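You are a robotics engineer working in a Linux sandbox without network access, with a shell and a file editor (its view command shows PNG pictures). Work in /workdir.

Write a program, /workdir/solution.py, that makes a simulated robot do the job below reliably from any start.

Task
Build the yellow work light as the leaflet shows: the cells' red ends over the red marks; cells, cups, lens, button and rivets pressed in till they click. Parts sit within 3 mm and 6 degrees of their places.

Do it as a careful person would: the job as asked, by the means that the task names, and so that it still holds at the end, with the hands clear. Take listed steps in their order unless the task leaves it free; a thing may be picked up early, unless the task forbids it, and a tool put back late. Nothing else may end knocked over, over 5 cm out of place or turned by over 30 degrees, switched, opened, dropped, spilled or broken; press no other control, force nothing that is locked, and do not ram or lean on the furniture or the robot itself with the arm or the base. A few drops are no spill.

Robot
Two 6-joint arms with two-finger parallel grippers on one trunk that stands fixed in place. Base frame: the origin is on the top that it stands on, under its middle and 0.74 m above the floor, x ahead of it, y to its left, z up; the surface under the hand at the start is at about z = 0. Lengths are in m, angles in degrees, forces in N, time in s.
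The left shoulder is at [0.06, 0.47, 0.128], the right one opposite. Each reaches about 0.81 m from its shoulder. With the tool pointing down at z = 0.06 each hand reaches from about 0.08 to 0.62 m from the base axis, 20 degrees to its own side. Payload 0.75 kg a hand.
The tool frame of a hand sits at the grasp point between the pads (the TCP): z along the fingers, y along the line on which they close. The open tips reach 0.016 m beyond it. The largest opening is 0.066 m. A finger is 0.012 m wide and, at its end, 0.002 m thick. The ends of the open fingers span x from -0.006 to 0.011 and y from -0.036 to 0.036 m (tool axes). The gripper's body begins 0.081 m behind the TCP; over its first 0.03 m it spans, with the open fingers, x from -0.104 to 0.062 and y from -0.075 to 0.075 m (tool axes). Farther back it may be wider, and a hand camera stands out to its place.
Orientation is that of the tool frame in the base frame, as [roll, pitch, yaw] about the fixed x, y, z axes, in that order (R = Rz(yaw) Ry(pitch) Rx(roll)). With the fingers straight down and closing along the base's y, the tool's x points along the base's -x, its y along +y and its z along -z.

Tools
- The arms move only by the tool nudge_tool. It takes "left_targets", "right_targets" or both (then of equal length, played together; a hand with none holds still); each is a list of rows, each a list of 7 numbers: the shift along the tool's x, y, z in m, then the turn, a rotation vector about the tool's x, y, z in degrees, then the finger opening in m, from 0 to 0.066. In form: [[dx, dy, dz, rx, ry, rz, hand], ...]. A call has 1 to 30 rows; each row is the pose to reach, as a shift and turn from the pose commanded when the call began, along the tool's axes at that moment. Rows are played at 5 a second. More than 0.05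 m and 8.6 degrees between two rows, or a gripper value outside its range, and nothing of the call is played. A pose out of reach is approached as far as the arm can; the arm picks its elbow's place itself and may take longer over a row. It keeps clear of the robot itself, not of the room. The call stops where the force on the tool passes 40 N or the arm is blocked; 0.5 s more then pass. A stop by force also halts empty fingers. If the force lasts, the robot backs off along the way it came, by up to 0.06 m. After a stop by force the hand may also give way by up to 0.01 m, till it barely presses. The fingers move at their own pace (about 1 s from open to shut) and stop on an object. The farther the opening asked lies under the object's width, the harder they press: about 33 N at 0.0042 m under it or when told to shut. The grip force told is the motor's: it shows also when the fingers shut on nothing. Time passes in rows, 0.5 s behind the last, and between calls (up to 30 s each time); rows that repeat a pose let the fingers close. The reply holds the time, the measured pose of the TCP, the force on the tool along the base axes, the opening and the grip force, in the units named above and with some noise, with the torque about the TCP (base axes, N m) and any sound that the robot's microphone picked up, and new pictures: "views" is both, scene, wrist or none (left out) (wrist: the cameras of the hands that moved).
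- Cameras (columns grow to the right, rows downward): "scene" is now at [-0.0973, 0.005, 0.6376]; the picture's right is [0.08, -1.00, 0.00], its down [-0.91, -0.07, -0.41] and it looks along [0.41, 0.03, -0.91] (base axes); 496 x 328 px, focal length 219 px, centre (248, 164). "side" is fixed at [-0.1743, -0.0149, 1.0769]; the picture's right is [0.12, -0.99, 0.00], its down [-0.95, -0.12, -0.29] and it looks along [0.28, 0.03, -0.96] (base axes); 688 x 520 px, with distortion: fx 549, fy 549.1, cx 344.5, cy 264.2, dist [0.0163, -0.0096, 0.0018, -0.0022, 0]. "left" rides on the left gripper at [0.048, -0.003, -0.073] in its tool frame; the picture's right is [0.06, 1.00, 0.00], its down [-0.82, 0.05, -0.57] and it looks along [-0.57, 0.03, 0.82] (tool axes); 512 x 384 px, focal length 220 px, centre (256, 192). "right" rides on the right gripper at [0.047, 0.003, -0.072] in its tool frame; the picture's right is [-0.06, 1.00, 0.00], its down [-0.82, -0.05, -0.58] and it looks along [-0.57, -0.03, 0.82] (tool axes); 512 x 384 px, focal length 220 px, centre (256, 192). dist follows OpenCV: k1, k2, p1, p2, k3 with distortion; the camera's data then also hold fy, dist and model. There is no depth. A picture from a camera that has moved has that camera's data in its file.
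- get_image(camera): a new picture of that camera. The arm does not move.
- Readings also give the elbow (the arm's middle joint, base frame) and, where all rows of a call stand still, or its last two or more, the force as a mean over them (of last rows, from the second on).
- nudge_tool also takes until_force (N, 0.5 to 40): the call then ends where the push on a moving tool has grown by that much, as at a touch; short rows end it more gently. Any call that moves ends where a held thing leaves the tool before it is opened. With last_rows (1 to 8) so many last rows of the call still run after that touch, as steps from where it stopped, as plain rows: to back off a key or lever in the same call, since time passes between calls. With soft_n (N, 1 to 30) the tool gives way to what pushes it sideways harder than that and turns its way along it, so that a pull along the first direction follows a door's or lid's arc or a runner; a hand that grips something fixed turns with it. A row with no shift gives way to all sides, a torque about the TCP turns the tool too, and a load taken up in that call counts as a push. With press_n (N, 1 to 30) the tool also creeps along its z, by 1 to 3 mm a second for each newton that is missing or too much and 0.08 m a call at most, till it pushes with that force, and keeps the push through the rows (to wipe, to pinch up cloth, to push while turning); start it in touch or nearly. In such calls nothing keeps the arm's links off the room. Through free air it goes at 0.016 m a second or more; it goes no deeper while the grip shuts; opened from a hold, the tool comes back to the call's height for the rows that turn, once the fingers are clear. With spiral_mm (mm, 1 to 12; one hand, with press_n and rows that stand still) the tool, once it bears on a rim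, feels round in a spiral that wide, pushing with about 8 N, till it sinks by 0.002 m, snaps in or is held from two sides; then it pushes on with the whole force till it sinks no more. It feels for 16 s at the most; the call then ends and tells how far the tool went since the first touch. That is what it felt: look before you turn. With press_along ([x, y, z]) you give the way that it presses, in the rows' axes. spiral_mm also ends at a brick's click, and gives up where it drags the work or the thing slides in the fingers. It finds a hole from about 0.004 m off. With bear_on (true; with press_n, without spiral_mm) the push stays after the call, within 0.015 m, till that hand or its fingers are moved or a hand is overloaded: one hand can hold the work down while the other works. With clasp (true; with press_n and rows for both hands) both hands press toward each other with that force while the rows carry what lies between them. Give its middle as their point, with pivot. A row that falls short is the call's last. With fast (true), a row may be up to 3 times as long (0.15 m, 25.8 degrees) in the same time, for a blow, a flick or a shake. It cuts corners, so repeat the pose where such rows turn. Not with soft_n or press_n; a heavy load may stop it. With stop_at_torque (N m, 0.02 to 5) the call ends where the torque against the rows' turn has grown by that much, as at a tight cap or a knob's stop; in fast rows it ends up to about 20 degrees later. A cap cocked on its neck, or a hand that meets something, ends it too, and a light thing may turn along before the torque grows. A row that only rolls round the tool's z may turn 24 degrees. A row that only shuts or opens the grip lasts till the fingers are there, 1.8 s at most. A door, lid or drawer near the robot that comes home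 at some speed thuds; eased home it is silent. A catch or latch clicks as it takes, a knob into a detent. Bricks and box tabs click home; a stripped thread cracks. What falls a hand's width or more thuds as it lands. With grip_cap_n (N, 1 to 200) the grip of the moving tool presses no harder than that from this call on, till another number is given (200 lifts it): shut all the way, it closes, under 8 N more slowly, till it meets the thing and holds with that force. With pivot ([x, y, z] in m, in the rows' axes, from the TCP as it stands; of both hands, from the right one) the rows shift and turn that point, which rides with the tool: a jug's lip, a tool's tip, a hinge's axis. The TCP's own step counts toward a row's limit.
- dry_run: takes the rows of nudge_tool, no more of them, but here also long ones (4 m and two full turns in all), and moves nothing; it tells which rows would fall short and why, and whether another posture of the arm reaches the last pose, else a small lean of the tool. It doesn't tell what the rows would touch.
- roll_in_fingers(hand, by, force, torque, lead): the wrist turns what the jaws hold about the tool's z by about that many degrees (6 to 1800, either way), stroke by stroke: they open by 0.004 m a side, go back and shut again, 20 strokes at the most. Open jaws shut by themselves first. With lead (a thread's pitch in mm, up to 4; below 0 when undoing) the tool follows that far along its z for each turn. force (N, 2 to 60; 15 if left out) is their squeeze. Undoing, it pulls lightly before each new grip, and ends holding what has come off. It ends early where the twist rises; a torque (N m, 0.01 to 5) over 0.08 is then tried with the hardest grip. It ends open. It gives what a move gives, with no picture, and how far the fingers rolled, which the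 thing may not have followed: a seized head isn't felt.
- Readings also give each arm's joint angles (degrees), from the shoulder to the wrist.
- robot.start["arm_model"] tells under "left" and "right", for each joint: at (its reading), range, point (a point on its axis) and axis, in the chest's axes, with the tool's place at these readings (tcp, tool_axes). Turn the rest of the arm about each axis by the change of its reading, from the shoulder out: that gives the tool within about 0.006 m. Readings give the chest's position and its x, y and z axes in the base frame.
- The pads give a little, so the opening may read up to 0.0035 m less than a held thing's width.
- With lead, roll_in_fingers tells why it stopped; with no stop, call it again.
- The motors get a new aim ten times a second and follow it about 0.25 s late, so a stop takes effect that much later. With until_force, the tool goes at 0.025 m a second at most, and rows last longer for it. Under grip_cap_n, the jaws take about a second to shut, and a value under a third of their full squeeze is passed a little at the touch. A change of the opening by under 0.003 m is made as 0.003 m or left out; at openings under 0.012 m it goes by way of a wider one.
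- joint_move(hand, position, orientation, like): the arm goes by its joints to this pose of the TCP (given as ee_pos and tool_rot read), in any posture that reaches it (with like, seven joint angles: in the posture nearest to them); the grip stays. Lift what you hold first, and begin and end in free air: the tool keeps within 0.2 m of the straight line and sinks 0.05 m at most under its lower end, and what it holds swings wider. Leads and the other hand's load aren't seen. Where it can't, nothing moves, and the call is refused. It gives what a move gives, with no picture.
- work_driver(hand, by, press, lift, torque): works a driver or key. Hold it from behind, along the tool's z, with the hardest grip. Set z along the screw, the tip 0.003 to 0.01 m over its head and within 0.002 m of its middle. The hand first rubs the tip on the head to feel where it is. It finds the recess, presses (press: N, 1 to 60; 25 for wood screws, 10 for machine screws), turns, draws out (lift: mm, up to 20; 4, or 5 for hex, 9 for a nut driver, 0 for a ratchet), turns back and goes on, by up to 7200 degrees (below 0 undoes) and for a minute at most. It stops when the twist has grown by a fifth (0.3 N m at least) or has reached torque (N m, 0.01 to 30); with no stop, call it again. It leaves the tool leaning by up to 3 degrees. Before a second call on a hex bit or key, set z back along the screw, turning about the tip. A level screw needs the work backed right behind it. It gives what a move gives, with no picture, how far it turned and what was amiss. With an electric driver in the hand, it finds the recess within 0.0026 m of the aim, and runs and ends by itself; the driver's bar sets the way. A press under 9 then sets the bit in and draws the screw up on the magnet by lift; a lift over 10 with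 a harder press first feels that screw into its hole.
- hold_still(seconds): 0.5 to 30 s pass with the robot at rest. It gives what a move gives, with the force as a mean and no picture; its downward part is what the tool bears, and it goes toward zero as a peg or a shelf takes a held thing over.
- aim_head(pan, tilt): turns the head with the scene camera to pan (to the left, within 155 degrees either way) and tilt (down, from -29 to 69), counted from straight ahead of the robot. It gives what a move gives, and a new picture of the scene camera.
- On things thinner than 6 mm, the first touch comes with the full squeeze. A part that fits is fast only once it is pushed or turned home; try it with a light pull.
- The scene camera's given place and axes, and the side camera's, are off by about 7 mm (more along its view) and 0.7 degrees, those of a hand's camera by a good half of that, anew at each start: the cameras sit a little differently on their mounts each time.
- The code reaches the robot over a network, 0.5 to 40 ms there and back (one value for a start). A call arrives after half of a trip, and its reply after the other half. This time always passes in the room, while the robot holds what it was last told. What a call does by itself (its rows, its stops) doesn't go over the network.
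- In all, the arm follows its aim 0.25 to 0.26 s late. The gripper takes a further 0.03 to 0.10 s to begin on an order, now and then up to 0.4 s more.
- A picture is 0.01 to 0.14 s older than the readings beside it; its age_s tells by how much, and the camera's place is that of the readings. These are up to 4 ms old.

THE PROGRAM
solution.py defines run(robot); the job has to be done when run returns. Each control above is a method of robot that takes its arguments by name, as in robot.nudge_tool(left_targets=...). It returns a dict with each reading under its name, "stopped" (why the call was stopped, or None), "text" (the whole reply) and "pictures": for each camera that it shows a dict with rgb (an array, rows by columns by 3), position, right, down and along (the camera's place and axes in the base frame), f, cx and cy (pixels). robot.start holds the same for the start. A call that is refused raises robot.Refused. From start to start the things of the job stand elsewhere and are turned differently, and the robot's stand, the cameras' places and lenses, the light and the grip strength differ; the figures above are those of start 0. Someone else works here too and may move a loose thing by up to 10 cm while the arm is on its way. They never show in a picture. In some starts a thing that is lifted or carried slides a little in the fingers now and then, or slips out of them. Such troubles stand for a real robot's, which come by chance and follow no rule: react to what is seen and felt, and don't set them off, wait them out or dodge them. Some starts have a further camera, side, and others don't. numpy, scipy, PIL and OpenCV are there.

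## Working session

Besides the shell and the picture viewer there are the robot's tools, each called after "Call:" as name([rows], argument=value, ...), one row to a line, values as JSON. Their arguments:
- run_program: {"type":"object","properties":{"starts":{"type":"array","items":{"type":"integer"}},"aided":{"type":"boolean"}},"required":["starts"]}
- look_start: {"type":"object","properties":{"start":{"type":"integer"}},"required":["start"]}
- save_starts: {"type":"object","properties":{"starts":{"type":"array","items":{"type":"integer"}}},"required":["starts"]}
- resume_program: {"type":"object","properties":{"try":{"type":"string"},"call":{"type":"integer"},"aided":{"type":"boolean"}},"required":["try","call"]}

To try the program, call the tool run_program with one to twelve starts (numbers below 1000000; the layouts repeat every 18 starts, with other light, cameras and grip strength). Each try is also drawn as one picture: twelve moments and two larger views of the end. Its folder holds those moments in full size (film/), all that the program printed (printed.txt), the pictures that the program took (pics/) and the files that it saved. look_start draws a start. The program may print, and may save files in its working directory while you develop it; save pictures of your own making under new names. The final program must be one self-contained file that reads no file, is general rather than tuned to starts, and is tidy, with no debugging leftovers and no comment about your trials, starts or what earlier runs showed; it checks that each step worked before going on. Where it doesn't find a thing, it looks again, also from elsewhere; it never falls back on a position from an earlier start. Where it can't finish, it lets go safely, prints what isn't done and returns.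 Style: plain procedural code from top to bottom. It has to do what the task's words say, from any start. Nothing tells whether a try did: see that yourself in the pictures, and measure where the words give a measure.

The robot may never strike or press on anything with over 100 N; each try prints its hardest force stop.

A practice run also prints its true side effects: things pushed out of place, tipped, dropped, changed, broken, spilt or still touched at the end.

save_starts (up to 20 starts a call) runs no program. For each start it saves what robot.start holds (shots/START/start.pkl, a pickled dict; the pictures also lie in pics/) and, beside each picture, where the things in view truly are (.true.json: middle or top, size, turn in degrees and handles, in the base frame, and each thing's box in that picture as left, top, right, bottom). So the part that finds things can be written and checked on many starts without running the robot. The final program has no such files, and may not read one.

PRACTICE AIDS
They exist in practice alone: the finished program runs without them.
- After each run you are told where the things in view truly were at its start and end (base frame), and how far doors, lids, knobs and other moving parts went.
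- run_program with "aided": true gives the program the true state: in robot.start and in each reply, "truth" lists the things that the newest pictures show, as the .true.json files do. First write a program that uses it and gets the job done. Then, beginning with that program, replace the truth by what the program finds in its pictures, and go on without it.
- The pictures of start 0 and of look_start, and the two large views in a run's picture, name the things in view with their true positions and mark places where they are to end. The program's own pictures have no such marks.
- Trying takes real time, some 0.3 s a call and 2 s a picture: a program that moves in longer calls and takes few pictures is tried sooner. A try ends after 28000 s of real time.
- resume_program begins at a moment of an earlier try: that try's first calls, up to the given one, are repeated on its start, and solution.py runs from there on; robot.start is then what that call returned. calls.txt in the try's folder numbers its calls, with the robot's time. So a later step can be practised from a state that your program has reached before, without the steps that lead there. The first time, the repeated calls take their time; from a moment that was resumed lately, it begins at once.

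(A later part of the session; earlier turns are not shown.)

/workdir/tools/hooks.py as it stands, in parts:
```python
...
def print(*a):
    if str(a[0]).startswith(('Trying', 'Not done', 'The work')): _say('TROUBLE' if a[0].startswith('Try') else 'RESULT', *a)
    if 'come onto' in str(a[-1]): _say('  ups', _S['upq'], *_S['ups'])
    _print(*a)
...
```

View /workdir/runs/034_start7210/film.png

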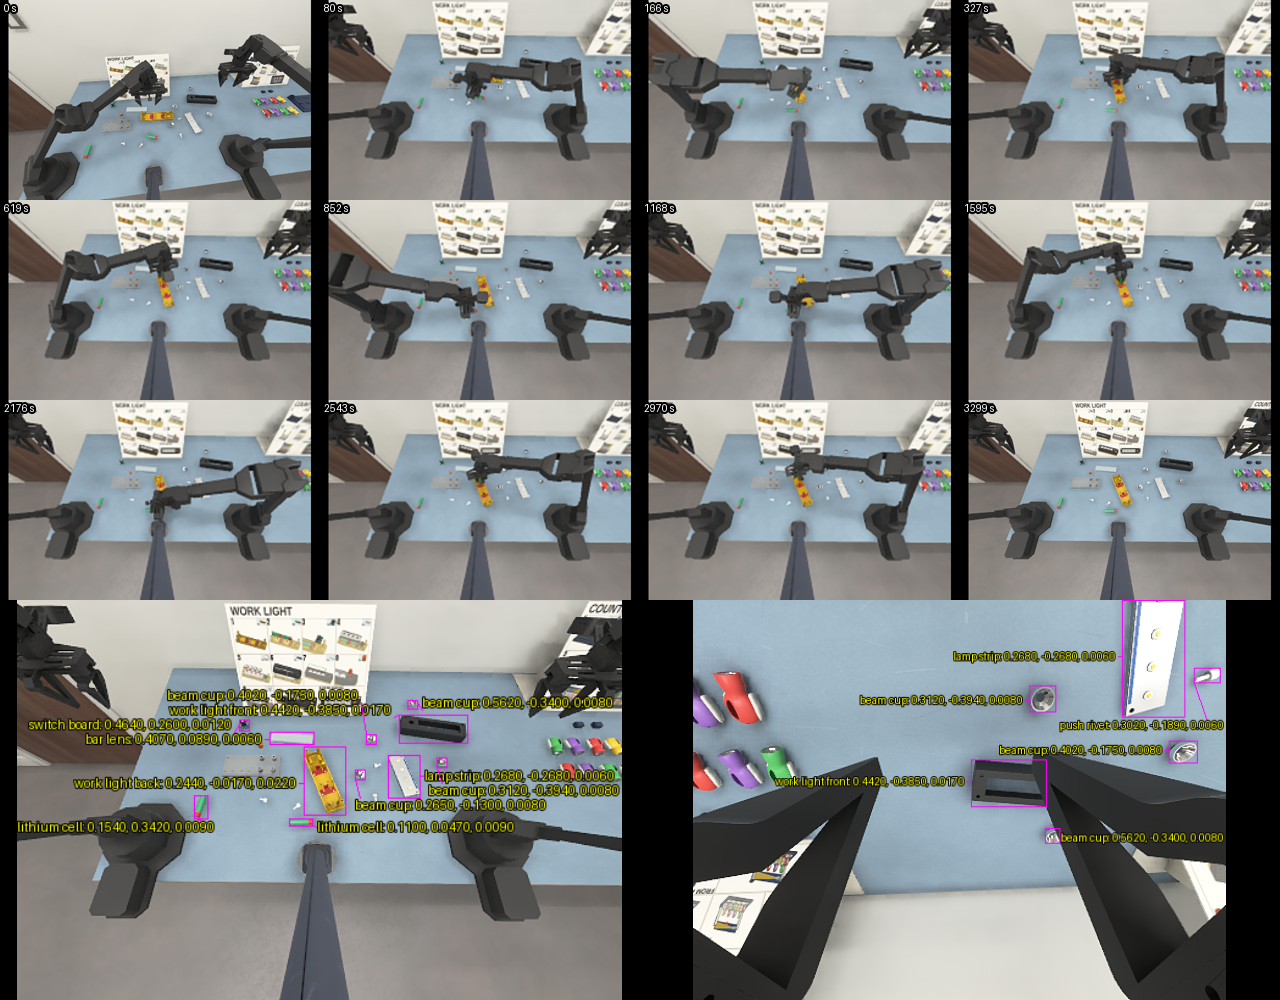

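```bash
cd /workdir; ls runs/034_start7210 | head; ls runs/034_start7210/pics | wc -l; ls runs/034_start7210/pics | head -80 | tr '\n' ' '; head -c 5000 runs/034_start7210/calls.txt; cat tools/hooks.py
```

```text
calls.txt
film
film.png
pics
printed.txt
solution.py
778
000_left.json 000_left.png 000_right.json 000_right.png 000_scene.json 000_scene.png 000_side.json 000_side.png 008_scene.json 008_scene.png 009_scene.json 009_scene.png 012_right.json 012_right.png 013_right.json 013_right.png 017_right.json 017_right.png 020_right.json 020_right.png 022_right.json 022_right.png 025_right.json 025_right.png 029_right.json 029_right.png 031_right.json 031_right.png 034_scene.json 034_scene.png 038_right.json 038_right.png 040_right.json 040_right.png 044_right.json 044_right.png 052_right.json 052_right.png 055_right.json 055_right.png 065_right.json 065_right.png 069_right.json 069_right.png 083_right.json 083_right.png 087_right.json 087_right.png 096_right.json 096_right.png 1000_left.json 1000_left.png 1002_left.json 1002_left.png 1005_right.json 1005_right.png 1009_right.json 1009_right.png 1020_right.json 1020_right.png 1022_right.json 1022_right.png 1025_right.json 1025_right.png 102_left.json 102_left.png 1031_right.json 1031_right.png 1034_right.json 1034_right.png 103_left.json 103_left.png 1041_right.json 1041_right.png 1044_right.json 1044_right.png 1050_right.json 1050_right.png 1053_right.json 1053_right.png 1 0.9 s nudge_tool
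2 1.7 s joint_move
3 5.9 s nudge_tool
4 6.8 s nudge_tool
5 7.5 s joint_move
6 9.5 s nudge_tool
7 10.7 s aim_head
8 12.3 s aim_head
9 21.6 s nudge_tool
10 22.3 s nudge_tool
11 23.3 s nudge_tool
12 28.6 s nudge_tool
13 32.5 s nudge_tool
14 33.2 s nudge_tool
15 36.4 s nudge_tool
16 37.2 s nudge_tool
17 40.7 s nudge_tool
18 41.4 s nudge_tool
19 46.1 s nudge_tool
20 46.8 s nudge_tool
21 50.1 s nudge_tool
22 53.1 s nudge_tool
23 53.8 s nudge_tool
24 56.8 s nudge_tool
25 57.5 s nudge_tool
26 62.0 s nudge_tool
27 63.0 s aim_head
28 67.3 s nudge_tool
29 70.5 s nudge_tool
30 71.2 s nudge_tool
31 73.9 s nudge_tool
32 74.6 s nudge_tool
33 79.8 s nudge_tool
34 82.1 s nudge_tool
35 82.8 s nudge_tool
36 84.2 s nudge_tool
37 85.5 s nudge_tool
38 86.8 s nudge_tool
39 88.2 s nudge_tool
40 89.3 s nudge_tool
41 90.4 s nudge_tool
42 91.1 s nudge_tool
43 94.2 s nudge_tool
44 94.9 s nudge_tool
45 97.4 s nudge_tool
46 98.7 s nudge_tool
47 100.0 s nudge_tool
48 101.0 s nudge_tool
49 102.1 s nudge_tool
50 103.4 s nudge_tool
51 104.9 s nudge_tool
52 105.7 s nudge_tool
53 109.7 s nudge_tool
54 112.1 s nudge_tool
55 112.8 s nudge_tool
56 114.2 s nudge_tool
57 115.5 s nudge_tool
58 116.8 s nudge_tool
59 118.2 s nudge_tool
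60 119.5 s nudge_tool
61 120.8 s nudge_tool
62 122.1 s nudge_tool
63 123.5 s nudge_tool
64 124.8 s nudge_tool
65 126.1 s nudge_tool
66 127.2 s nudge_tool
67 128.0 s nudge_tool
68 131.1 s nudge_tool
69 134.0 s nudge_tool
70 134.7 s nudge_tool
71 137.3 s nudge_tool
72 138.6 s nudge_tool
73 139.9 s nudge_tool
74 140.9 s nudge_tool
75 142.1 s nudge_tool
76 143.6 s nudge_tool
77 144.7 s nudge_tool
78 145.4 s nudge_tool
79 149.2 s nudge_tool
80 152.8 s nudge_tool
81 157.4 s nudge_tool
82 158.1 s nudge_tool
83 159.1 s nudge_tool
84 163.0 s nudge_tool
85 165.7 s nudge_tool
86 166.4 s nudge_tool
87 169.5 s nudge_tool
88 170.2 s nudge_tool
89 174.9 s nudge_tool
90 175.6 s nudge_tool
91 179.5 s nudge_tool
92 180.2 s nudge_tool
93 184.1 s nudge_tool
94 184.8 s nudge_tool
95 188.3 s nudge_tool
96 189.0 s nudge_tool
97 193.2 s nudge_tool
98 196.9 s nudge_tool
99 201.5 s nudge_tool
100 202.2 s nudge_tool
101 204.9 s nudge_tool
102 205.6 s nudge_tool
103 208.3 s nudge_tool
104 209.0 s nudge_tool
105 213.9 s nudge_tool
106 218.5 s nudge_tool
107 219.3 s nudge_tool
108 220.2 s nudge_tool
109 224.4 s nudge_tool
110 227.5 s nudge_tool
111 228.2 s nudge_tool
112 231.2 s nudge_tool
113 231.9 s nudge_tool
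114 235.2 s nudge_tool
115 236.0 s nudge_tool
116 240.5 s nudge_tool
117 241.2 s nudge_tool
118 244.5 s nudge_tool
119 247.4 s nudge_tool
120 248.1 s nudge_tool
121 251.2 s nudge_tool
122 251.9 s nudge_tool
123 256.8 s nudge_tool
124 260.8 s nudge_tool
125 263.1 s nudge_tool
126 263.8 s nudge_tool
127 265.2 s nudge_tool
128 266.5 s nudge_tool
129 267.8 s nudge_tool
130 269.1 s nudge_tool
131 270.5 s nudge_tool
132 271.8 s nudge_tool
133 273.1 s nudge_tool
134 274.4 s nudge_tool
135 276.1 s nudge_tool
136 277.2 s nudge_tool
137 278.1 s nudge_tool
138 279.1 s nudge_tool
139 279.9 s joint_move
140 284.1 s nudge_tool
141 288.0 s nudge_tool
142 289.1 s nudge_tool
143 290.2 s nudge_tool
144 291.9 s nudge_tool
145 295.1 s nudge_tool
146 298.2 s nudge_tool
147 302.8 s nudge_tool
148 303.5 s nudge_tool
149 306.0 s nudge_tool
150 306.7 s nudge_tool
151 309.2 s nudge_tool
152 309.9 s nudge_tool
153 311.4 s nudge_tool
154 312.2 s joint_move
155 316.8 s nudge_tool
156 319.1 s nudge_tool
157 319.8 s nudge_tool
158 321.3 s nudge_tool
159 322.6 s nudge_tool
160 323.9 s nudge_tool
161 325.3 s nudge_tool
162 326.6 s nudge_tool
163 327.9 s nudge_tool
164 329.2 s nudge_tool
165 330.6 s nudge_tool
166 332.2 s nudge_tool
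167 333.3 s nudge_tool
168 334.0 s nudge_tool
169 336.8 s nudge_tool
170 337.5 s nudge_tool
171 340.0 s nudge_tool
172 341.3 s nudge_tool
173 342.6 s nudge_tool
174 343.6 s nudge_tool
175 344.5 s nudge_tool
176 346.0 s nudge_tool
177 347.5 s nudge_tool
178 348.3 s nudge_tool
179 352.6 s nudge_tool
180 357.2 s nudge_tool
181 357.9 s nudge_tool
182 362.8 s nudge_tool
183 367.8 s nudge_tool
184 368.6 s nudge_tool
185 371.9 s nudge_tool
186 374.7 s nudge_tool
187 377.0 s nudge_tool
188 377.7 s nudge_tool
189 379.2 s nudge_tool
190 380.5 s nudge_tool
191 381.8 s nudge_tool
192 383.2 s nudge_tool
193 384.3 s nudge_tool
194 385.4 s nudge_tool
195 386.2 s nudge_tool
196 390.2 s nudge_tool
197 390.9 s nudge_tool
198 393.5 s nudge_tool
199 395.8 s nudge_tool
200 396.5 s nudge_tool
201 399.0 s nudge_tool
202 401.3 s nudge_tool
203 403.6 s nudge_tool
204 404.9 s nudge_tool
205 406.3 s nudge_tool
206 407.2 s nudge_tool
207 409.2 s nudge_tool
208 409.9 s nudge_tool
209 412.5 s nudge_tool
210 414.9 s nudge_tool
211 415.6 s nudge_tool
212 418.1 s nudge_tool
213 419.4 s nudge_tool
214 420.7 s nudge_tool
215 421.6 s nudge_tool
216 423.6 s nudge_tool
217 424.4 s nudge_tool
218 426.9 s nudge_tool
219 429.3 s nudge_tool
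220 430.0 s nudge_tool
221 432.5 s nudge_tool
222 433.8 s nudge_tool
223 435.2 s nudge_tool
224 436.1 s nudge_tool
225 438.1 s nu

# ===== development hooks (not part of the final program) =====
import pickle as _pk, time as _time, copy as _copy, os as _os, traceback as _tb
np.set_printoptions(precision=1, suppress=True, linewidth=220)
_S = {'calls': 0, 't': 0, 'truth': None, 'job': None, 'snaps': []}
_OUT = []
def _say(*a):
    line = '%3d %5.0f ' % (_S['calls'], _S['t']) + ' '.join(str(x) for x in a)
    _OUT.append(line)
    with open('trace.txt', 'a') as f: f.write(line + '\n')
class _Robot:
    def __init__(self, r): self._r = r; self.start = r.start; self.Refused = r.Refused
    def __getattr__(self, n):
        def call(**k):
            r = getattr(self._r, n)(**k)
            if n != 'dry_run': _S['calls'] += 1
            if n == 'nudge_tool' and not r['stopped'] and r['time'] - _S['t'] < 0.2 * len(k.get('left_targets') or k.get('right_targets')) + 0.4:
                _say('   SHORT', len(k.get('left_targets') or k.get('right_targets')), '%.1f' % (r['time'] - _S['t']), [x for x in r if not x.startswith(('left_', 'right_'))], [l[:300] for l in r['text'].split('\n') if not l.startswith(('time', 'left_', 'right_', 'chest', 'head', 'truth'))])
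            _S['t'] = r.get('time', _S['t'])
            if r.get('truth'): _S['truth'] = r['truth']
            extra = [l for l in r['text'].split('\n') if not l.startswith(('time', 'left', 'right', 'chest', 'head', 'stops so', 'truth'))]
            if extra and n != 'dry_run': _say('   TEXT', ' | '.join(extra)[:260])
            _S['last'] = r
            return r
        return call
def wrap(a): return (a + 180) % 360 - 180
def _p(T): return np.r_[T[:3, 3], Rotation.from_matrix(T[:3, :3]).as_euler('xyz', degrees=True)]
def _state(job): return _pk.dumps({k: ({h: {a: b for a, b in arm.items() if a != 'optics'} for h, arm in v.items()} if k == 'arms' else v) for k, v in job.items() if k != 'robot'})
def _wrap(name, after=None, before=None):
    if name not in globals(): return
    f = globals()[name]
    def g(*a, **k):
        b = before(*a, **k) if before else None
        t = _time.process_time(); r = f(*a, **k); _S['dt'] = _time.process_time() - t
        if after: after(r, b, *a, **k)
        return r
    globals()[name] = g
def _true(name):
    T = _S['truth'] or []
    T = T['things'] if isinstance(T, dict) else T
    return [t for t in T if name in t['name']]
_NAMES = {'back': 'light back', 'front': 'light front'}
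def _rel():
    b = _true('light back')
    if not b: return ''
    B = flat(b[0]['centre'][0] * 1000, b[0]['centre'][1] * 1000, b[0]['yaw']); out = []
    for t in _true(''):
        c = apply(inv(B), np.array(t['centre']) * 1000)
        if abs(c[0]) < 110 and abs(c[1]) < 32 and t is not b[0]: out.append('%s%s y%d t%d' % (t['name'].split()[-1], c, wrap(t['yaw'] - b[0]['yaw']), t['tilt']))
    return 'back %s %s | ' % (b[0]['centre'], b[0]['yaw']) + '; '.join(out[-5:])
def _look(r, b, job, arm):
    _S['snaps'].append((_S['calls'], arm['hand'], _state(job), {k: v for k, v in r['picture'].items() if k != 'rgb'}, _S['truth']))
_wrap('look', _look)
_wrap('best_fit', lambda r, b, job, view, thing, radius: _say('  fit', thing['kind'], 'r%d' % radius, 's%.2f n%.0f' % (r['score'], r['count']), 'step', step_between(thing['pose'], r['pose']), 'at', _p(r['pose'] @ inv(lying(thing['kind'])))[[0, 1, 2, 5]], '%.1fs' % _S['dt']))
_wrap('find_hold', lambda r, b, job, arm, view: _say('  hold', b is not arm['hold'], 'step', step_between(inv(b), inv(arm['hold'])) * -1, 'open %.1f' % arm['opening']), lambda job, arm, view: arm['hold'])
_wrap('track_light', lambda r, b, job, view: _say('  track', step_between(b, job['back']['pose'])), lambda job, view: job['back']['pose'])
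_wrap('solve_arm', lambda r, b, arm, o, s, *a: _say('  solve', arm['hand'], len(s), 'agree %d waist %.1f' % (r[2], r[1]), 'off', arm['offsets'], 'mount', step_between(arm['first mount'], arm['mount']), 'back', _p(r[0])[[0, 1, 5]], '%.1fs' % _S['dt']))
_wrap('sight_back', lambda r, b, *a: r[0] is None and _say('  sight_back failed'))
_wrap('sight_seat', lambda r, b, job, arm, goal, seat: _say('  sight', step_between(goal, tool(arm))[:2].round(), 'doubt %.2f' % doubt_at(seat, job['back']['certainty']), 'foreseen %.2f' % doubt_at(seat, foresee(job, arm, tool(arm)))))
def _plan(r, b, job, thing, pose, targets, *a):
    r = r or {'cost': np.inf}
    if pose is thing['pose']: _say(' plan', thing['kind'], 'cost %.1f' % r['cost'], *((r['arm']['hand'], 'open', r['opening'], 'tool', _p(pose @ r['grasp']), '->', _p(r['target'] @ r['grasp'])) if 'arm' in r else ()), '%.1fs' % _S['dt'])
_wrap('plan', _plan)
_wrap('choose_site', lambda r, b, job: _say(' site', _p(r[0])[[0, 1, 5]], [(round(g), t['kind'], t['sure']) for g, t in r[1]]))
_wrap('take_stock', lambda r, b, job, view: _say(' stock', 'leaf', _p(job['leaflet'])[[0, 1, 5]], ' '.join('%s(%.0f,%.0f)' % (t['kind'], *footing(t)[:2, 3]) for t in job['things']), '%.1fs' % _S['dt']))
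def _miss(arm, goal, point=TIP[:3, 3]): return np.r_[apply(tool(arm), point) - apply(goal, point), goal[:3, :3] @ step_between(goal, tool(arm))[3:]]
_wrap('align', lambda r, b, job, arm, goal, point, tol: _say('  align', _S['calls'] - b[0], 'from', b[1], 'to', _miss(arm, goal, point), 'trim', np.round(arm['bias'] * 100).astype(int)), lambda job, arm, goal, point, tol: (_S['calls'], _miss(arm, goal, point)))
def _run_up(r, b, job, arm, goal):
    _S['ups'] = (_S.get('ups', []) + [str(_miss(arm, goal)) + str(np.round(joints_for(arm, goal) - arm['joints'], 2))])[-6:]
    _S['upq'] = joints_for(arm, goal)
_wrap('run_up', _run_up)
def _sink_before(job, arm, goal): _S['sink'] = (goal, [])
def _sink_after(r, b, job, arm, goal): _say('  sink', ' '.join(_S['sink'][1]), 'miss', _miss(arm, goal)); _S['sink'] = None
_wrap('sink', _sink_after, _sink_before)
_wrap('play', lambda r, b, job, arm, *a, **k: _S.get('sink') and _S['sink'][1].append('%.1f,%.1f,%.1f/%.0f' % (*_miss(arm, _S['sink'][0])[:3], arm['force'][2])))
_wrap('reset_aim', lambda r, b, job, arm: _say('  reset', arm['hand'], np.round((arm['aim'] - arm['joints']) * 100).astype(int)))
_wrap('set_grip', lambda r, b, job, arm, o: o == 0 and _say('  grip %.1f' % arm['opening'], _S['last'][arm['hand'] + '_grasp_force']))
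def _press_before(job, arm, *a): _S['sink'] = (tool(arm), [])
def _press_after(r, b, job, arm, *a): _say('  press', ' '.join(_S['sink'][1])); _S['sink'] = None
_wrap('press', _press_after, _press_before)
_wrap('add_to_light', lambda r, b, job, thing, seat: _say('DONE', thing['kind'], 'by hand', _p(inv(job['back']['pose']) @ thing['pose'])[:3] - seat[:3, 3], _rel()))
_wrap('feel', lambda r, b, job, arm: _say('  feel moved', _miss(arm, b), 'F', arm['force']), lambda job, arm: tool(arm))
_print = print
def print(*a):
    if str(a[0]).startswith(('Trying', 'Not done', 'The work')): _say('TROUBLE' if a[0].startswith('Try') else 'RESULT', *a)
    if 'come onto' in str(a[-1]): _say('  ups', _S['upq'], *_S['ups'])
    _print(*a)
_wrap('tamp', None, lambda job, thing: _say(' tamp', _rel()))
_wrap('held_level', lambda r, b, *a: _say('  level', r))
_wrap('correct_depth', lambda r, b, arm, early: early > 0 and _say('  depth %.1f' % early))
_wrap('inspect', lambda r, b, job, arm, thing: _say(' inspect', thing['kind'], r))
def _checkpoint(job, kind, seat):
    n = [i for i, s in enumerate(STEPS) if s[1] is seat][0]; _S['job'] = job
    _say('STEP', n, kind)
    _pk.dump((n, _S['calls'], _state(job)), open('ck_%03d.pkl' % _S['calls'], 'wb'))
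    if n >= _STOP: raise SystemExit
_wrap('fit_part', None, _checkpoint)
_run = run
def run(robot):
    R = _Robot(robot)
    try:
        if _RESUME:
            n, _S['calls'], st = _pk.load(open(_RESUME, 'rb')); job = _pk.loads(st); job['robot'] = R
            job.setdefault('daring', 0); job.setdefault('light lost', False); take_readings(job, robot.start)
            for arm in job['arms'].values(): arm['adrift'] = True
            build(job, STEPS[n:]); persist(job, 3, clear_hands)
        else:
            _run(R)
    except SystemExit:
        pass
    except Exception:
        _say('CRASH', _tb.format_exc()[-900:]); print(_OUT[-1])
    finally:
        _say('END', 'cpu %.0f' % _time.process_time()); print(_OUT[-1])
        _pk.dump(_S['snaps'], open('snaps.pkl', 'wb'))
```

```bash
cd /workdir; python3 - <<'E'
import cv2,glob,re,numpy as np
fs=sorted(glob.glob('runs/034_start7210/pics/*_[lr]*.png'),key=lambda f:int(f.split('/')[-1].split('_')[0]))
fs=[f for f in fs if 36<=int(f.split('/')[-1].split('_')[0])<=262]
print([f.split('/')[-1][:-4] for f in fs])
ims=[]
for f in fs[:42]:
    im=cv2.resize(cv2.imread(f),(256,192),interpolation=cv2.INTER_AREA); cv2.putText(im,f.split('/')[-1][:-4],(3,14),0,0.5,(0,255,255),1); ims.append(im)
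while len(ims)%6: ims.append(0*ims[0])
cv2.imwrite('v/a.png',np.vstack([np.hstack(ims[i:i+6]) for i in range(0,len(ims),6)]))
E
cat src/60_look.py
```

```text
['038_right', '040_right', '044_right', '052_right', '055_right', '065_right', '069_right', '083_right', '087_right', '096_right', '102_left', '103_left', '107_left', '109_left', '112_left', '114_left', '116_left', '119_left', '124_right', '126_right', '129_right', '132_left', '133_left', '137_left', '139_left', '142_left', '144_left', '148_left', '150_left', '155_left', '167_left', '179_right', '181_right', '184_right', '189_right', '201_right', '203_right', '212_right', '215_left', '219_right', '223_right', '231_right', '233_right', '236_right', '245_right', '248_right', '254_right', '258_right']


# ---------------------------------------------------------------------------------------------
# Close looks with a hand's camera
# ---------------------------------------------------------------------------------------------

REACHES = (6, 4, 3, 2.5, 2, 2)
ROUND = ("cup", "button")


def nominal_mount(hand):
    side = np.sign(SHOULDERS[hand][1])
    right, along = unit(np.array([0.0595 * side, 0.998, 0])), unit(np.array([-0.574, 0.0343 * side, 0.818]))
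    mount = shift(47.5, -3 * side, -72.5)
    mount[:3, :3] = Rotation.from_matrix(np.array([right, np.cross(along, right), along]).T).as_matrix()
    return mount


def look(job, arm):
    picture = play(job, arm, [arm["aim"]], views="wrist")["pictures"][arm["hand"]]
    view = make_view(picture, tool(arm) @ arm["mount"])
    hide_fingers(view, arm["mount"], arm["opening"])
    arm["optics"] = {key: view[key] for key in ("f", "centre", "open")}
    if arm["held"]:
        arm["held"]["pose"] = tool(arm) @ arm["hold"]
    return dict(view, picture=picture, hand=arm["hand"])


def neighbours(job, thing):
    return [(shape_of(other), other["pose"]) for other in job["things"] if other is not thing and other["sure"]
            and np.linalg.norm(other["pose"][:2, 3] - thing["pose"][:2, 3]) < 45 + reach_of(other) + reach_of(thing)]


def reach_of(thing):
    return FOOTPRINTS[thing["kind"]][0] / 2


def on_light(job, kind, pose):
    if kind in ("back", "stand"):
        return False
    x, y, z = apply(inv(job["back"]["pose"]), pose[:3, 3])
    return abs(x) < 105 and abs(y) < 28 and z > 8


def resting(job, kind, pose):
    """The belief that a thing rests on the table, the stand or the light, about where the pose puts it."""
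    if on_light(job, kind, pose):
        return belief(pose, (6, 6, 3, 3, 3, 5 if len(SHAPES[kind]["boxes"]) else 0.1), pose)
    foot = pose @ inv(lying(kind))
    gap = min([np.linalg.norm(np.maximum(abs(apply(inv(stand["pose"]), foot[:3, 3])[:2]) - (90, 40), 0))
               for stand in things_of(job, "stand") if kind != "stand"], default=99)
    leaning = kind == "cell" and gap < 33
    level = flat(foot[0, 3], foot[1, 3], heading(foot[:, 0]), 6 if gap == 0 else 2 * leaning)
    spread = (20, 20, 2.5 if gap < 10 or leaning else 1, 0.5, 8 if leaning else 0.5, 0.1 if kind in ROUND else 15)
    return belief(level @ lying(kind), spread, level)


def search_turns(job, thing, radius):
    """By which angles a thing may be turned from how it is thought to lie."""
    kind = thing["kind"]
    if kind in ROUND or radius < 20 or on_light(job, kind, thing["pose"]):
        return (0,)
    circle = 180 if kind in ("back", "switch", "lens") else 360
    if radius > 50 or kind in ("switch", "rivet"):
        return range(-circle // 2, circle // 2, 6 if reach_of(thing) > 50 else 15)
    return [flip + yaw for flip in range(0, 180 if thing["sure"] else circle, 180) for yaw in (0, -4, 4, -8, 8)]


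def pictured(job, pose):
    """Whether a find lies behind the leaflet's foot, and so is only a drawing on it."""
    x, y, _ = apply(inv(job["leaflet"]), pose[:3, 3])
    return x > 15 and abs(y) < 205


def onto_stand(job, foot, farthest):
    """The nearest footing well within a stand's edges, if it is near. On that grey, white has other edges than on the mat."""
    moves = [apply(stand["pose"], np.clip(apply(inv(stand["pose"]), foot[:3, 3]), (-72, -22, 6), (72, 22, 6))) - foot[:3, 3]
             for stand in things_of(job, "stand")]
    return [shift(*move) @ foot for move in moves if 3 < np.linalg.norm(move) < farthest]


def best_fit(job, view, thing, radius):
    """Seeks a thing within `radius` of where it is thought to be, and a long one that fits ill also along its length."""
    kind, solid, others = thing["kind"], shape_of(thing), neighbours(job, thing)
    view, feet = dict(view, open=view["open"].copy()), [footing(thing)]
    if radius > 28 or not thing["sure"]:
        for twin in things_of(job, kind):
            if twin is not thing and twin["sure"]:
                hide(view, apply(twin["pose"], skin(kind)))
        if kind == "rivet":
            feet += onto_stand(job, feet[0], radius + 10)

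    def best_from(footings, radius):
        starts, fits = [slide(view, solid, foot @ lying(kind), radius, others) for foot in footings], []
        for _, pose in sorted(starts, key=lambda start: pictured(job, start[1]) - start[0])[:3]:
            level, certainty = resting(job, kind, pose)
            fits.append(refine(view, solid, pose, (shift(*(thing["pose"] - level)[:2, 3]) @ level, certainty), others, REACHES))
        return max(fits, key=merit)

    fit = best_from([foot @ turn(z=yaw) for foot in feet for yaw in search_turns(job, thing, radius)], radius)
    if reach_of(thing) > 30 and fit["score"] < 0.85 and not on_light(job, kind, thing["pose"]):
        foot = fit["pose"] @ inv(lying(kind))
        along = best_from([foot @ shift(x) for x in np.linspace(-0.6, 0.6, 10) * min(2 * reach_of(thing), 150)], 10)
        if along["score"] > max(fit["score"] + 0.08, 0.7) and merit(along) > 1.15 * merit(fit):
            return along
    return fit


def locate(job, view, thing, radius, least=None):
    """Sets a thing's pose from a picture, and tells whether it was found there."""
    fit = best_fit(job, view, thing, radius)
    found = fit["score"] > (least or (0.48 if reach_of(thing) > 30 else 0.55)) and fit["count"] > 9 and not pictured(job, fit["pose"])
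    if found:
        thing.update(pose=fit["pose"], sure=True, certainty=fit["certainty"], seer=view["hand"])
    return found


def in_sight(view, thing):
    """The share of a thing that lies in the open part of a picture."""
    local = apply(inv(view["pose"]) @ thing["pose"], skin(thing["kind"]))
    return np.mean(sample(view["open"], project(view, local)) * (local[:, 2] > 30) * (np.linalg.norm(local, axis=1) < 330))


def seen_by(job, thing, hand):
    """Whether this hand measured the thing. The two arms agree at the light, but not far from it."""
    return thing is job["back"] or thing["sure"] and thing["seer"] == hand


def locate_around(job, view, point):
    """Finds the things near a point that this hand has not measured yet."""
    for thing in sorted(job["things"], key=lambda thing: -reach_of(thing)):
        near = np.linalg.norm(thing["pose"][:2, 3] - point[:2]) < 130 + reach_of(thing)
        if near and not seen_by(job, thing, view["hand"]) and in_sight(view, thing) > (0.5 if reach_of(thing) > 50 else 0.9):
            locate(job, view, thing, 28)


def viewpoints(job, arm, point, distance, leans, margin=12):
    """The clear poses from which the camera sees a point from above, with their joint angles and leans."""
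    points, around, found = moving_points(arm), obstacles(job, arm["held"]), []
    for lean, roll in leans:
        for yaw in range(0, 360, 30):
            pose = shift(*point) @ turn(z=yaw) @ turn(y=180 - lean) @ turn(x=roll) @ shift(0.14 * distance - 47.5, 0, 72.5 - distance)
            q, swept = joints_for(arm, pose), apply(pose, points)
            if suits(arm, pose, 5) and swept[:, 2].min() > 30 + margin and clearance(around, swept, margin) >= margin:
                found.append((pose, q, np.hypot(lean, roll)))
    return found


def look_at(job, arm, thing, distance=165, margin=12):
    """Takes a picture of a thing, a long one lying across it."""
    def cost(choice):
        pose, q, lean = choice
        lengthwise = abs(pose[:3, 0] @ footing(thing)[:3, 0]) * (reach_of(thing) > 30)
        return lean / 12 + abs(q - arm["joints"])[3:].max() / 150 + abs(q[5]) / 150 + 3 * lengthwise ** 2

    for leans in (((0, 0), (15, 0), (0, -15), (0, 15)), ((30, 0), (15, -25), (15, 25), (-15, 0), (42, 0))):
        for farther in (0, 45):
            for pose, _, _ in sorted(viewpoints(job, arm, footing(thing)[:3, 3], distance + farther, leans, margin), key=cost)[:4]:
                if find_way(job, arm, pose, margin):
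                    travel(job, arm, pose, margin, 0.7)
                    return look(job, arm)
    raise Trouble("the %s cannot be looked at" % thing["kind"])


def nearer_arm(job, thing):
    return min(job["arms"].values(),
               key=lambda arm: np.linalg.norm(SHOULDERS[arm["hand"]] - thing["pose"][:3, 3]) - 150 * arm["known"])


def other_arm(job, arm):
    return next(other for other in job["arms"].values() if other is not arm)


def take_turn(job, arm):
    park(job, other_arm(job, arm))


def forget(job, thing):
    job["things"] = [other for other in job["things"] if other is not thing]


def seek(job, arm, thing):
    """Looks closely at a thing and at what lies round it, and from farther off if it is not where it was."""
    take_turn(job, arm)
    for distance, radius in ((165, 28), (215, 50), (255, 110)):
        view = look_at(job, arm, thing, distance + reach_of(thing) / 5)
        found = locate(job, view, thing, radius)
        locate_around(job, view, thing["pose"][:3, 3])
        if found:
            return radius < 50 or locate(job, look_at(job, arm, thing, 165 + reach_of(thing) / 5), thing, 28)
    return False


def sweep(job, kind):
    """Looks the table over with the hands' cameras, spot by spot, till a thing of this kind is known."""
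    for x, y in ((x, y * side) for side in SIDES[::-1] for x, y in ((170, 110), (370, 110), (400, 370), (190, 290))):
        spot = {"kind": kind, "pose": shift(x, y) @ lying(kind)}
        arm = nearer_arm(job, spot)
        take_turn(job, arm)
        take_stock(job, look_at(job, arm, spot, 280))
        if things_of(job, kind):
            return


def inspect(job, arm, thing):
    """Makes sure of a loose thing. One that is not there, or never was where a hand can go, is forgotten."""
    try:
        found = seek(job, arm, thing)
    except Trouble:
        if thing["sure"]:
            raise
        found = False
    if not found:
        forget(job, thing)
        job["refuted"].append((thing["kind"], footing(thing)[:2, 3]))
    return found


def find_hold(job, arm, view):
    """Measures how the part sits in the fingers. That it has slid or pivoted is believed only if that fits clearly better."""
    thing, pose, pads = arm["held"], tool(arm) @ arm["hold"], tool(arm) @ shift(3.5, 0, 10)
    thing["pose"], long = pose, reach_of(thing) > 30
    solid, others = shape_of(thing), neighbours(job, thing)
    axes = pads @ turn(y=heading(-pads[2, (2, 0)]))
    ways = axes[:3, (0, 2)].T * [[long], [1]]
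    starts = [slide(view, solid, pads @ turn(y=pitch) @ inv(pads) @ pose, 10 if long else 6, others, ways)
              for pitch in ((0, -5, 5, -10, 10, -15, 15) if long else (0,))]
    fits = [(1.12, refine(view, solid, pose, belief(pose, (0.5 + 0.5 * long, 0.25, 0.4, 0.5, 0.5, 0.5), axes), others, REACHES))]
    spread = (2, 0.25, 1.5, 0.5, 2, 0.5) if long else (0.4, 0.25, 1.5, 0.5, 0.5, 0.5)
    for _, start in [(0, pose)] + sorted(starts, key=lambda start: -start[0])[:2]:
        fits.append((1, refine(view, solid, start, belief(start, spread, axes), others, REACHES)))
    fit = max(fits, key=lambda pair: pair[0] * merit(pair[1]))[1]
    if fit["score"] > 0.45:
        thing["pose"], arm["hold"] = fit["pose"], inv(tool(arm)) @ fit["pose"]


# ---------------------------------------------------------------------------------------------
# Learning where an arm truly is, from pictures of the light's back
# ---------------------------------------------------------------------------------------------

def swung(hand, angle):
    """The turn about an arm's waist."""
    return shift(*SHOULDERS[hand]) @ turn(z=angle) @ shift(*-SHOULDERS[hand])


def solve_arm(arm, other, sightings, known, spread):
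    """Sets the joints' offsets and the camera's seat that explain the sightings.

    A waist's offset shows only where both arms see the same thing. So this gives the other arm's,
    along with the back's pose and the number of sightings that agree.
    """
    def mounted(x):
        return stepped(TIP, x[9:15]) @ inv(TIP) @ arm["first mount"]

    def placed(x):
        return swung(other["hand"], x[15]) @ flat(*(np.r_[known[:2, 3], heading(known[:, 0])] + x[:3]))

    def misses(x):
        eye, back = mounted(x), placed(x)
        return np.array([weights @ step_between(seen, inv(forward(arm["hand"], q + x[3:9]) @ eye) @ back)
                         for q, seen, weights in sightings])

    spreads = np.r_[spread, spread, spread / 3, 1, 1.5, 1.5, 3, 3, 3, 0.2, 0.2, 0.4, 0.5, 0.5, 0.3, 1]
    x, sizes = np.zeros(16), 0
    for _ in range(4):
        x = least_squares(lambda x: np.r_[(misses(x) / np.hypot(1, sizes / 3)).ravel(), x / spreads], x, method="lm").x
        sizes = np.linalg.norm(misses(x), axis=1, keepdims=True)
    arm["offsets"], arm["mount"] = x[3:9], mounted(x)
    return placed(x), x[15], np.sum(sizes < 8)


def sight_back(job, arm, view, radius, turns, heights):
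    """The back's pose in a picture, without trusting the arm: as a pose, and as a sighting for solve_arm."""
    back = job["back"]
    starts = [slide(view, shape_of(back), raised(back["pose"], z) @ turn(z=yaw), radius) for yaw in turns for z in heights]
    fits = [refine(view, shape_of(back), pose, belief(pose, (30, 30, 30, 10, 10, 10)), reaches=(9, 7, 6) + REACHES)
            for _, pose in sorted(starts, key=lambda start: -start[0])[:4]]
    fit = max(fits, key=merit)
    if fit["score"] < 0.5 or fit["count"] < 40:
        return None, None
    noise = 0.3 * np.linalg.inv(fit["certainty"] + 1e-4 * np.eye(6)) + np.diag([0.2, 0.2, 0.2, 0.05, 0.05, 0.05]) ** 2
    return fit["pose"], (arm["joints"], inv(view["pose"]) @ fit["pose"], np.linalg.inv(np.linalg.cholesky(noise)))


def right_way_round(view, pose):
    """The bare back's pose or its half turn. Little but the white plus signs on its floor tells its ends apart."""
    def brightness(pose):
        return sample(view["features"], project(view, apply(inv(view["pose"]) @ pose, PLUS_SIGNS)))[:, 0].sum()

    return max((pose, pose @ turn(z=180)), key=brightness)


def spread_out(choices, count):
    """So many viewpoints whose wrists differ most, in the order of the hand's turn."""
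    if not choices:
        return []
    wrists = np.array([q[3:] * (1, 1.5, 0.35) for _, q, _ in choices])
    chosen = [int(np.linalg.norm(wrists - wrists.mean(axis=0), axis=1).argmax())]
    while len(chosen) < min(count, len(choices)):
        chosen.append(int(np.linalg.norm(wrists[:, None] - wrists[chosen], axis=2).min(axis=1).argmax()))
    return sorted((choices[number] for number in chosen), key=lambda choice: choice[1][5])


def shift_rough(job, by):
    """Shifts all that is known only from the head's camera."""
    job["bias"], job["leaflet"] = job["bias"] + by, shift(*by) @ job["leaflet"]
    for thing in job["things"]:
        thing["pose"] = thing["pose"] if thing["sure"] else shift(*by) @ thing["pose"]


def correct_waist(job, arm, angle):
    """Swings what an arm has measured along with its waist's offset."""
    swing, before = swung(arm["hand"], angle), job["back"]["pose"]
    arm["offsets"] = arm["offsets"] + (angle, 0, 0, 0, 0, 0)
    for thing in job["things"]:
        thing["pose"] = swing @ thing["pose"] if thing["sure"] else thing["pose"]
    shift_rough(job, (swing @ before - before)[:3, 3])


def circle_back(job, arm):
    """Pictures the back from all round, solving the arm as it goes. Gives the other arm's waist offset, or None."""
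    back, before, other = job["back"], job["back"]["pose"], other_arm(job, arm)
    view = look_at(job, arm, back, 215, 30)
    arm["mount"] = arm["first mount"] = fit_mount(view["picture"], nominal_mount(arm["hand"]), arm["opening"])
    view = look(job, arm)
    pose, sighting = sight_back(job, arm, view, 66, (-8, -4, 0, 4, 8), (-12, 0, 12))
    if pose is not None and not back["sure"]:
        back["pose"] = right_way_round(view, pose)
        pose, sighting = sight_back(job, arm, view, 4, (0,), (0,))
    if pose is None:
        return None
    prior, sightings = (before, 0.6) if back["sure"] else (pose, 100), [sighting]
    back["pose"], waist, agreeing = solve_arm(arm, other, sightings, *prior)
    choices = []
    for leans in (((0, 0), (22, 0), (-12, 0), (8, -20), (8, 20)), ((35, 0), (-25, 0), (25, -22), (25, 22), (0, -32), (0, 32))):
        choices += viewpoints(job, arm, raised(back["pose"], 15)[:3, 3], 175, leans, 18) if len(choices) < 15 else []
    for goal, _, _ in spread_out(choices, 6):
        if abs(arm["offsets"]).max() > 15:
            return None
        if find_way(job, arm, goal, 15):
            travel(job, arm, goal, 15, 0.6)
            pose, sighting = sight_back(job, arm, look(job, arm), 30, (-3, 0, 3), (0,))
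            if pose is not None:
                sightings.append(sighting)
                back["pose"], waist, agreeing = solve_arm(arm, other, sightings, *prior)
    return waist if agreeing >= 3 and len(sightings) >= 4 else None


def calibrate(job, arm):
    """Tells whether the arm is known now; if not, all stays as it was."""
    back, before, waist = job["back"], job["back"]["pose"], None
    take_turn(job, arm)
    try:
        waist = circle_back(job, arm)
    finally:
        pose, back["pose"] = back["pose"], before
        if waist is None:
            arm["offsets"] = np.zeros(6)
    if waist is not None:
        correct_waist(job, other_arm(job, arm), waist)
        back.update(pose=pose, sure=True)
        arm["known"] = True
    return arm["known"]
```

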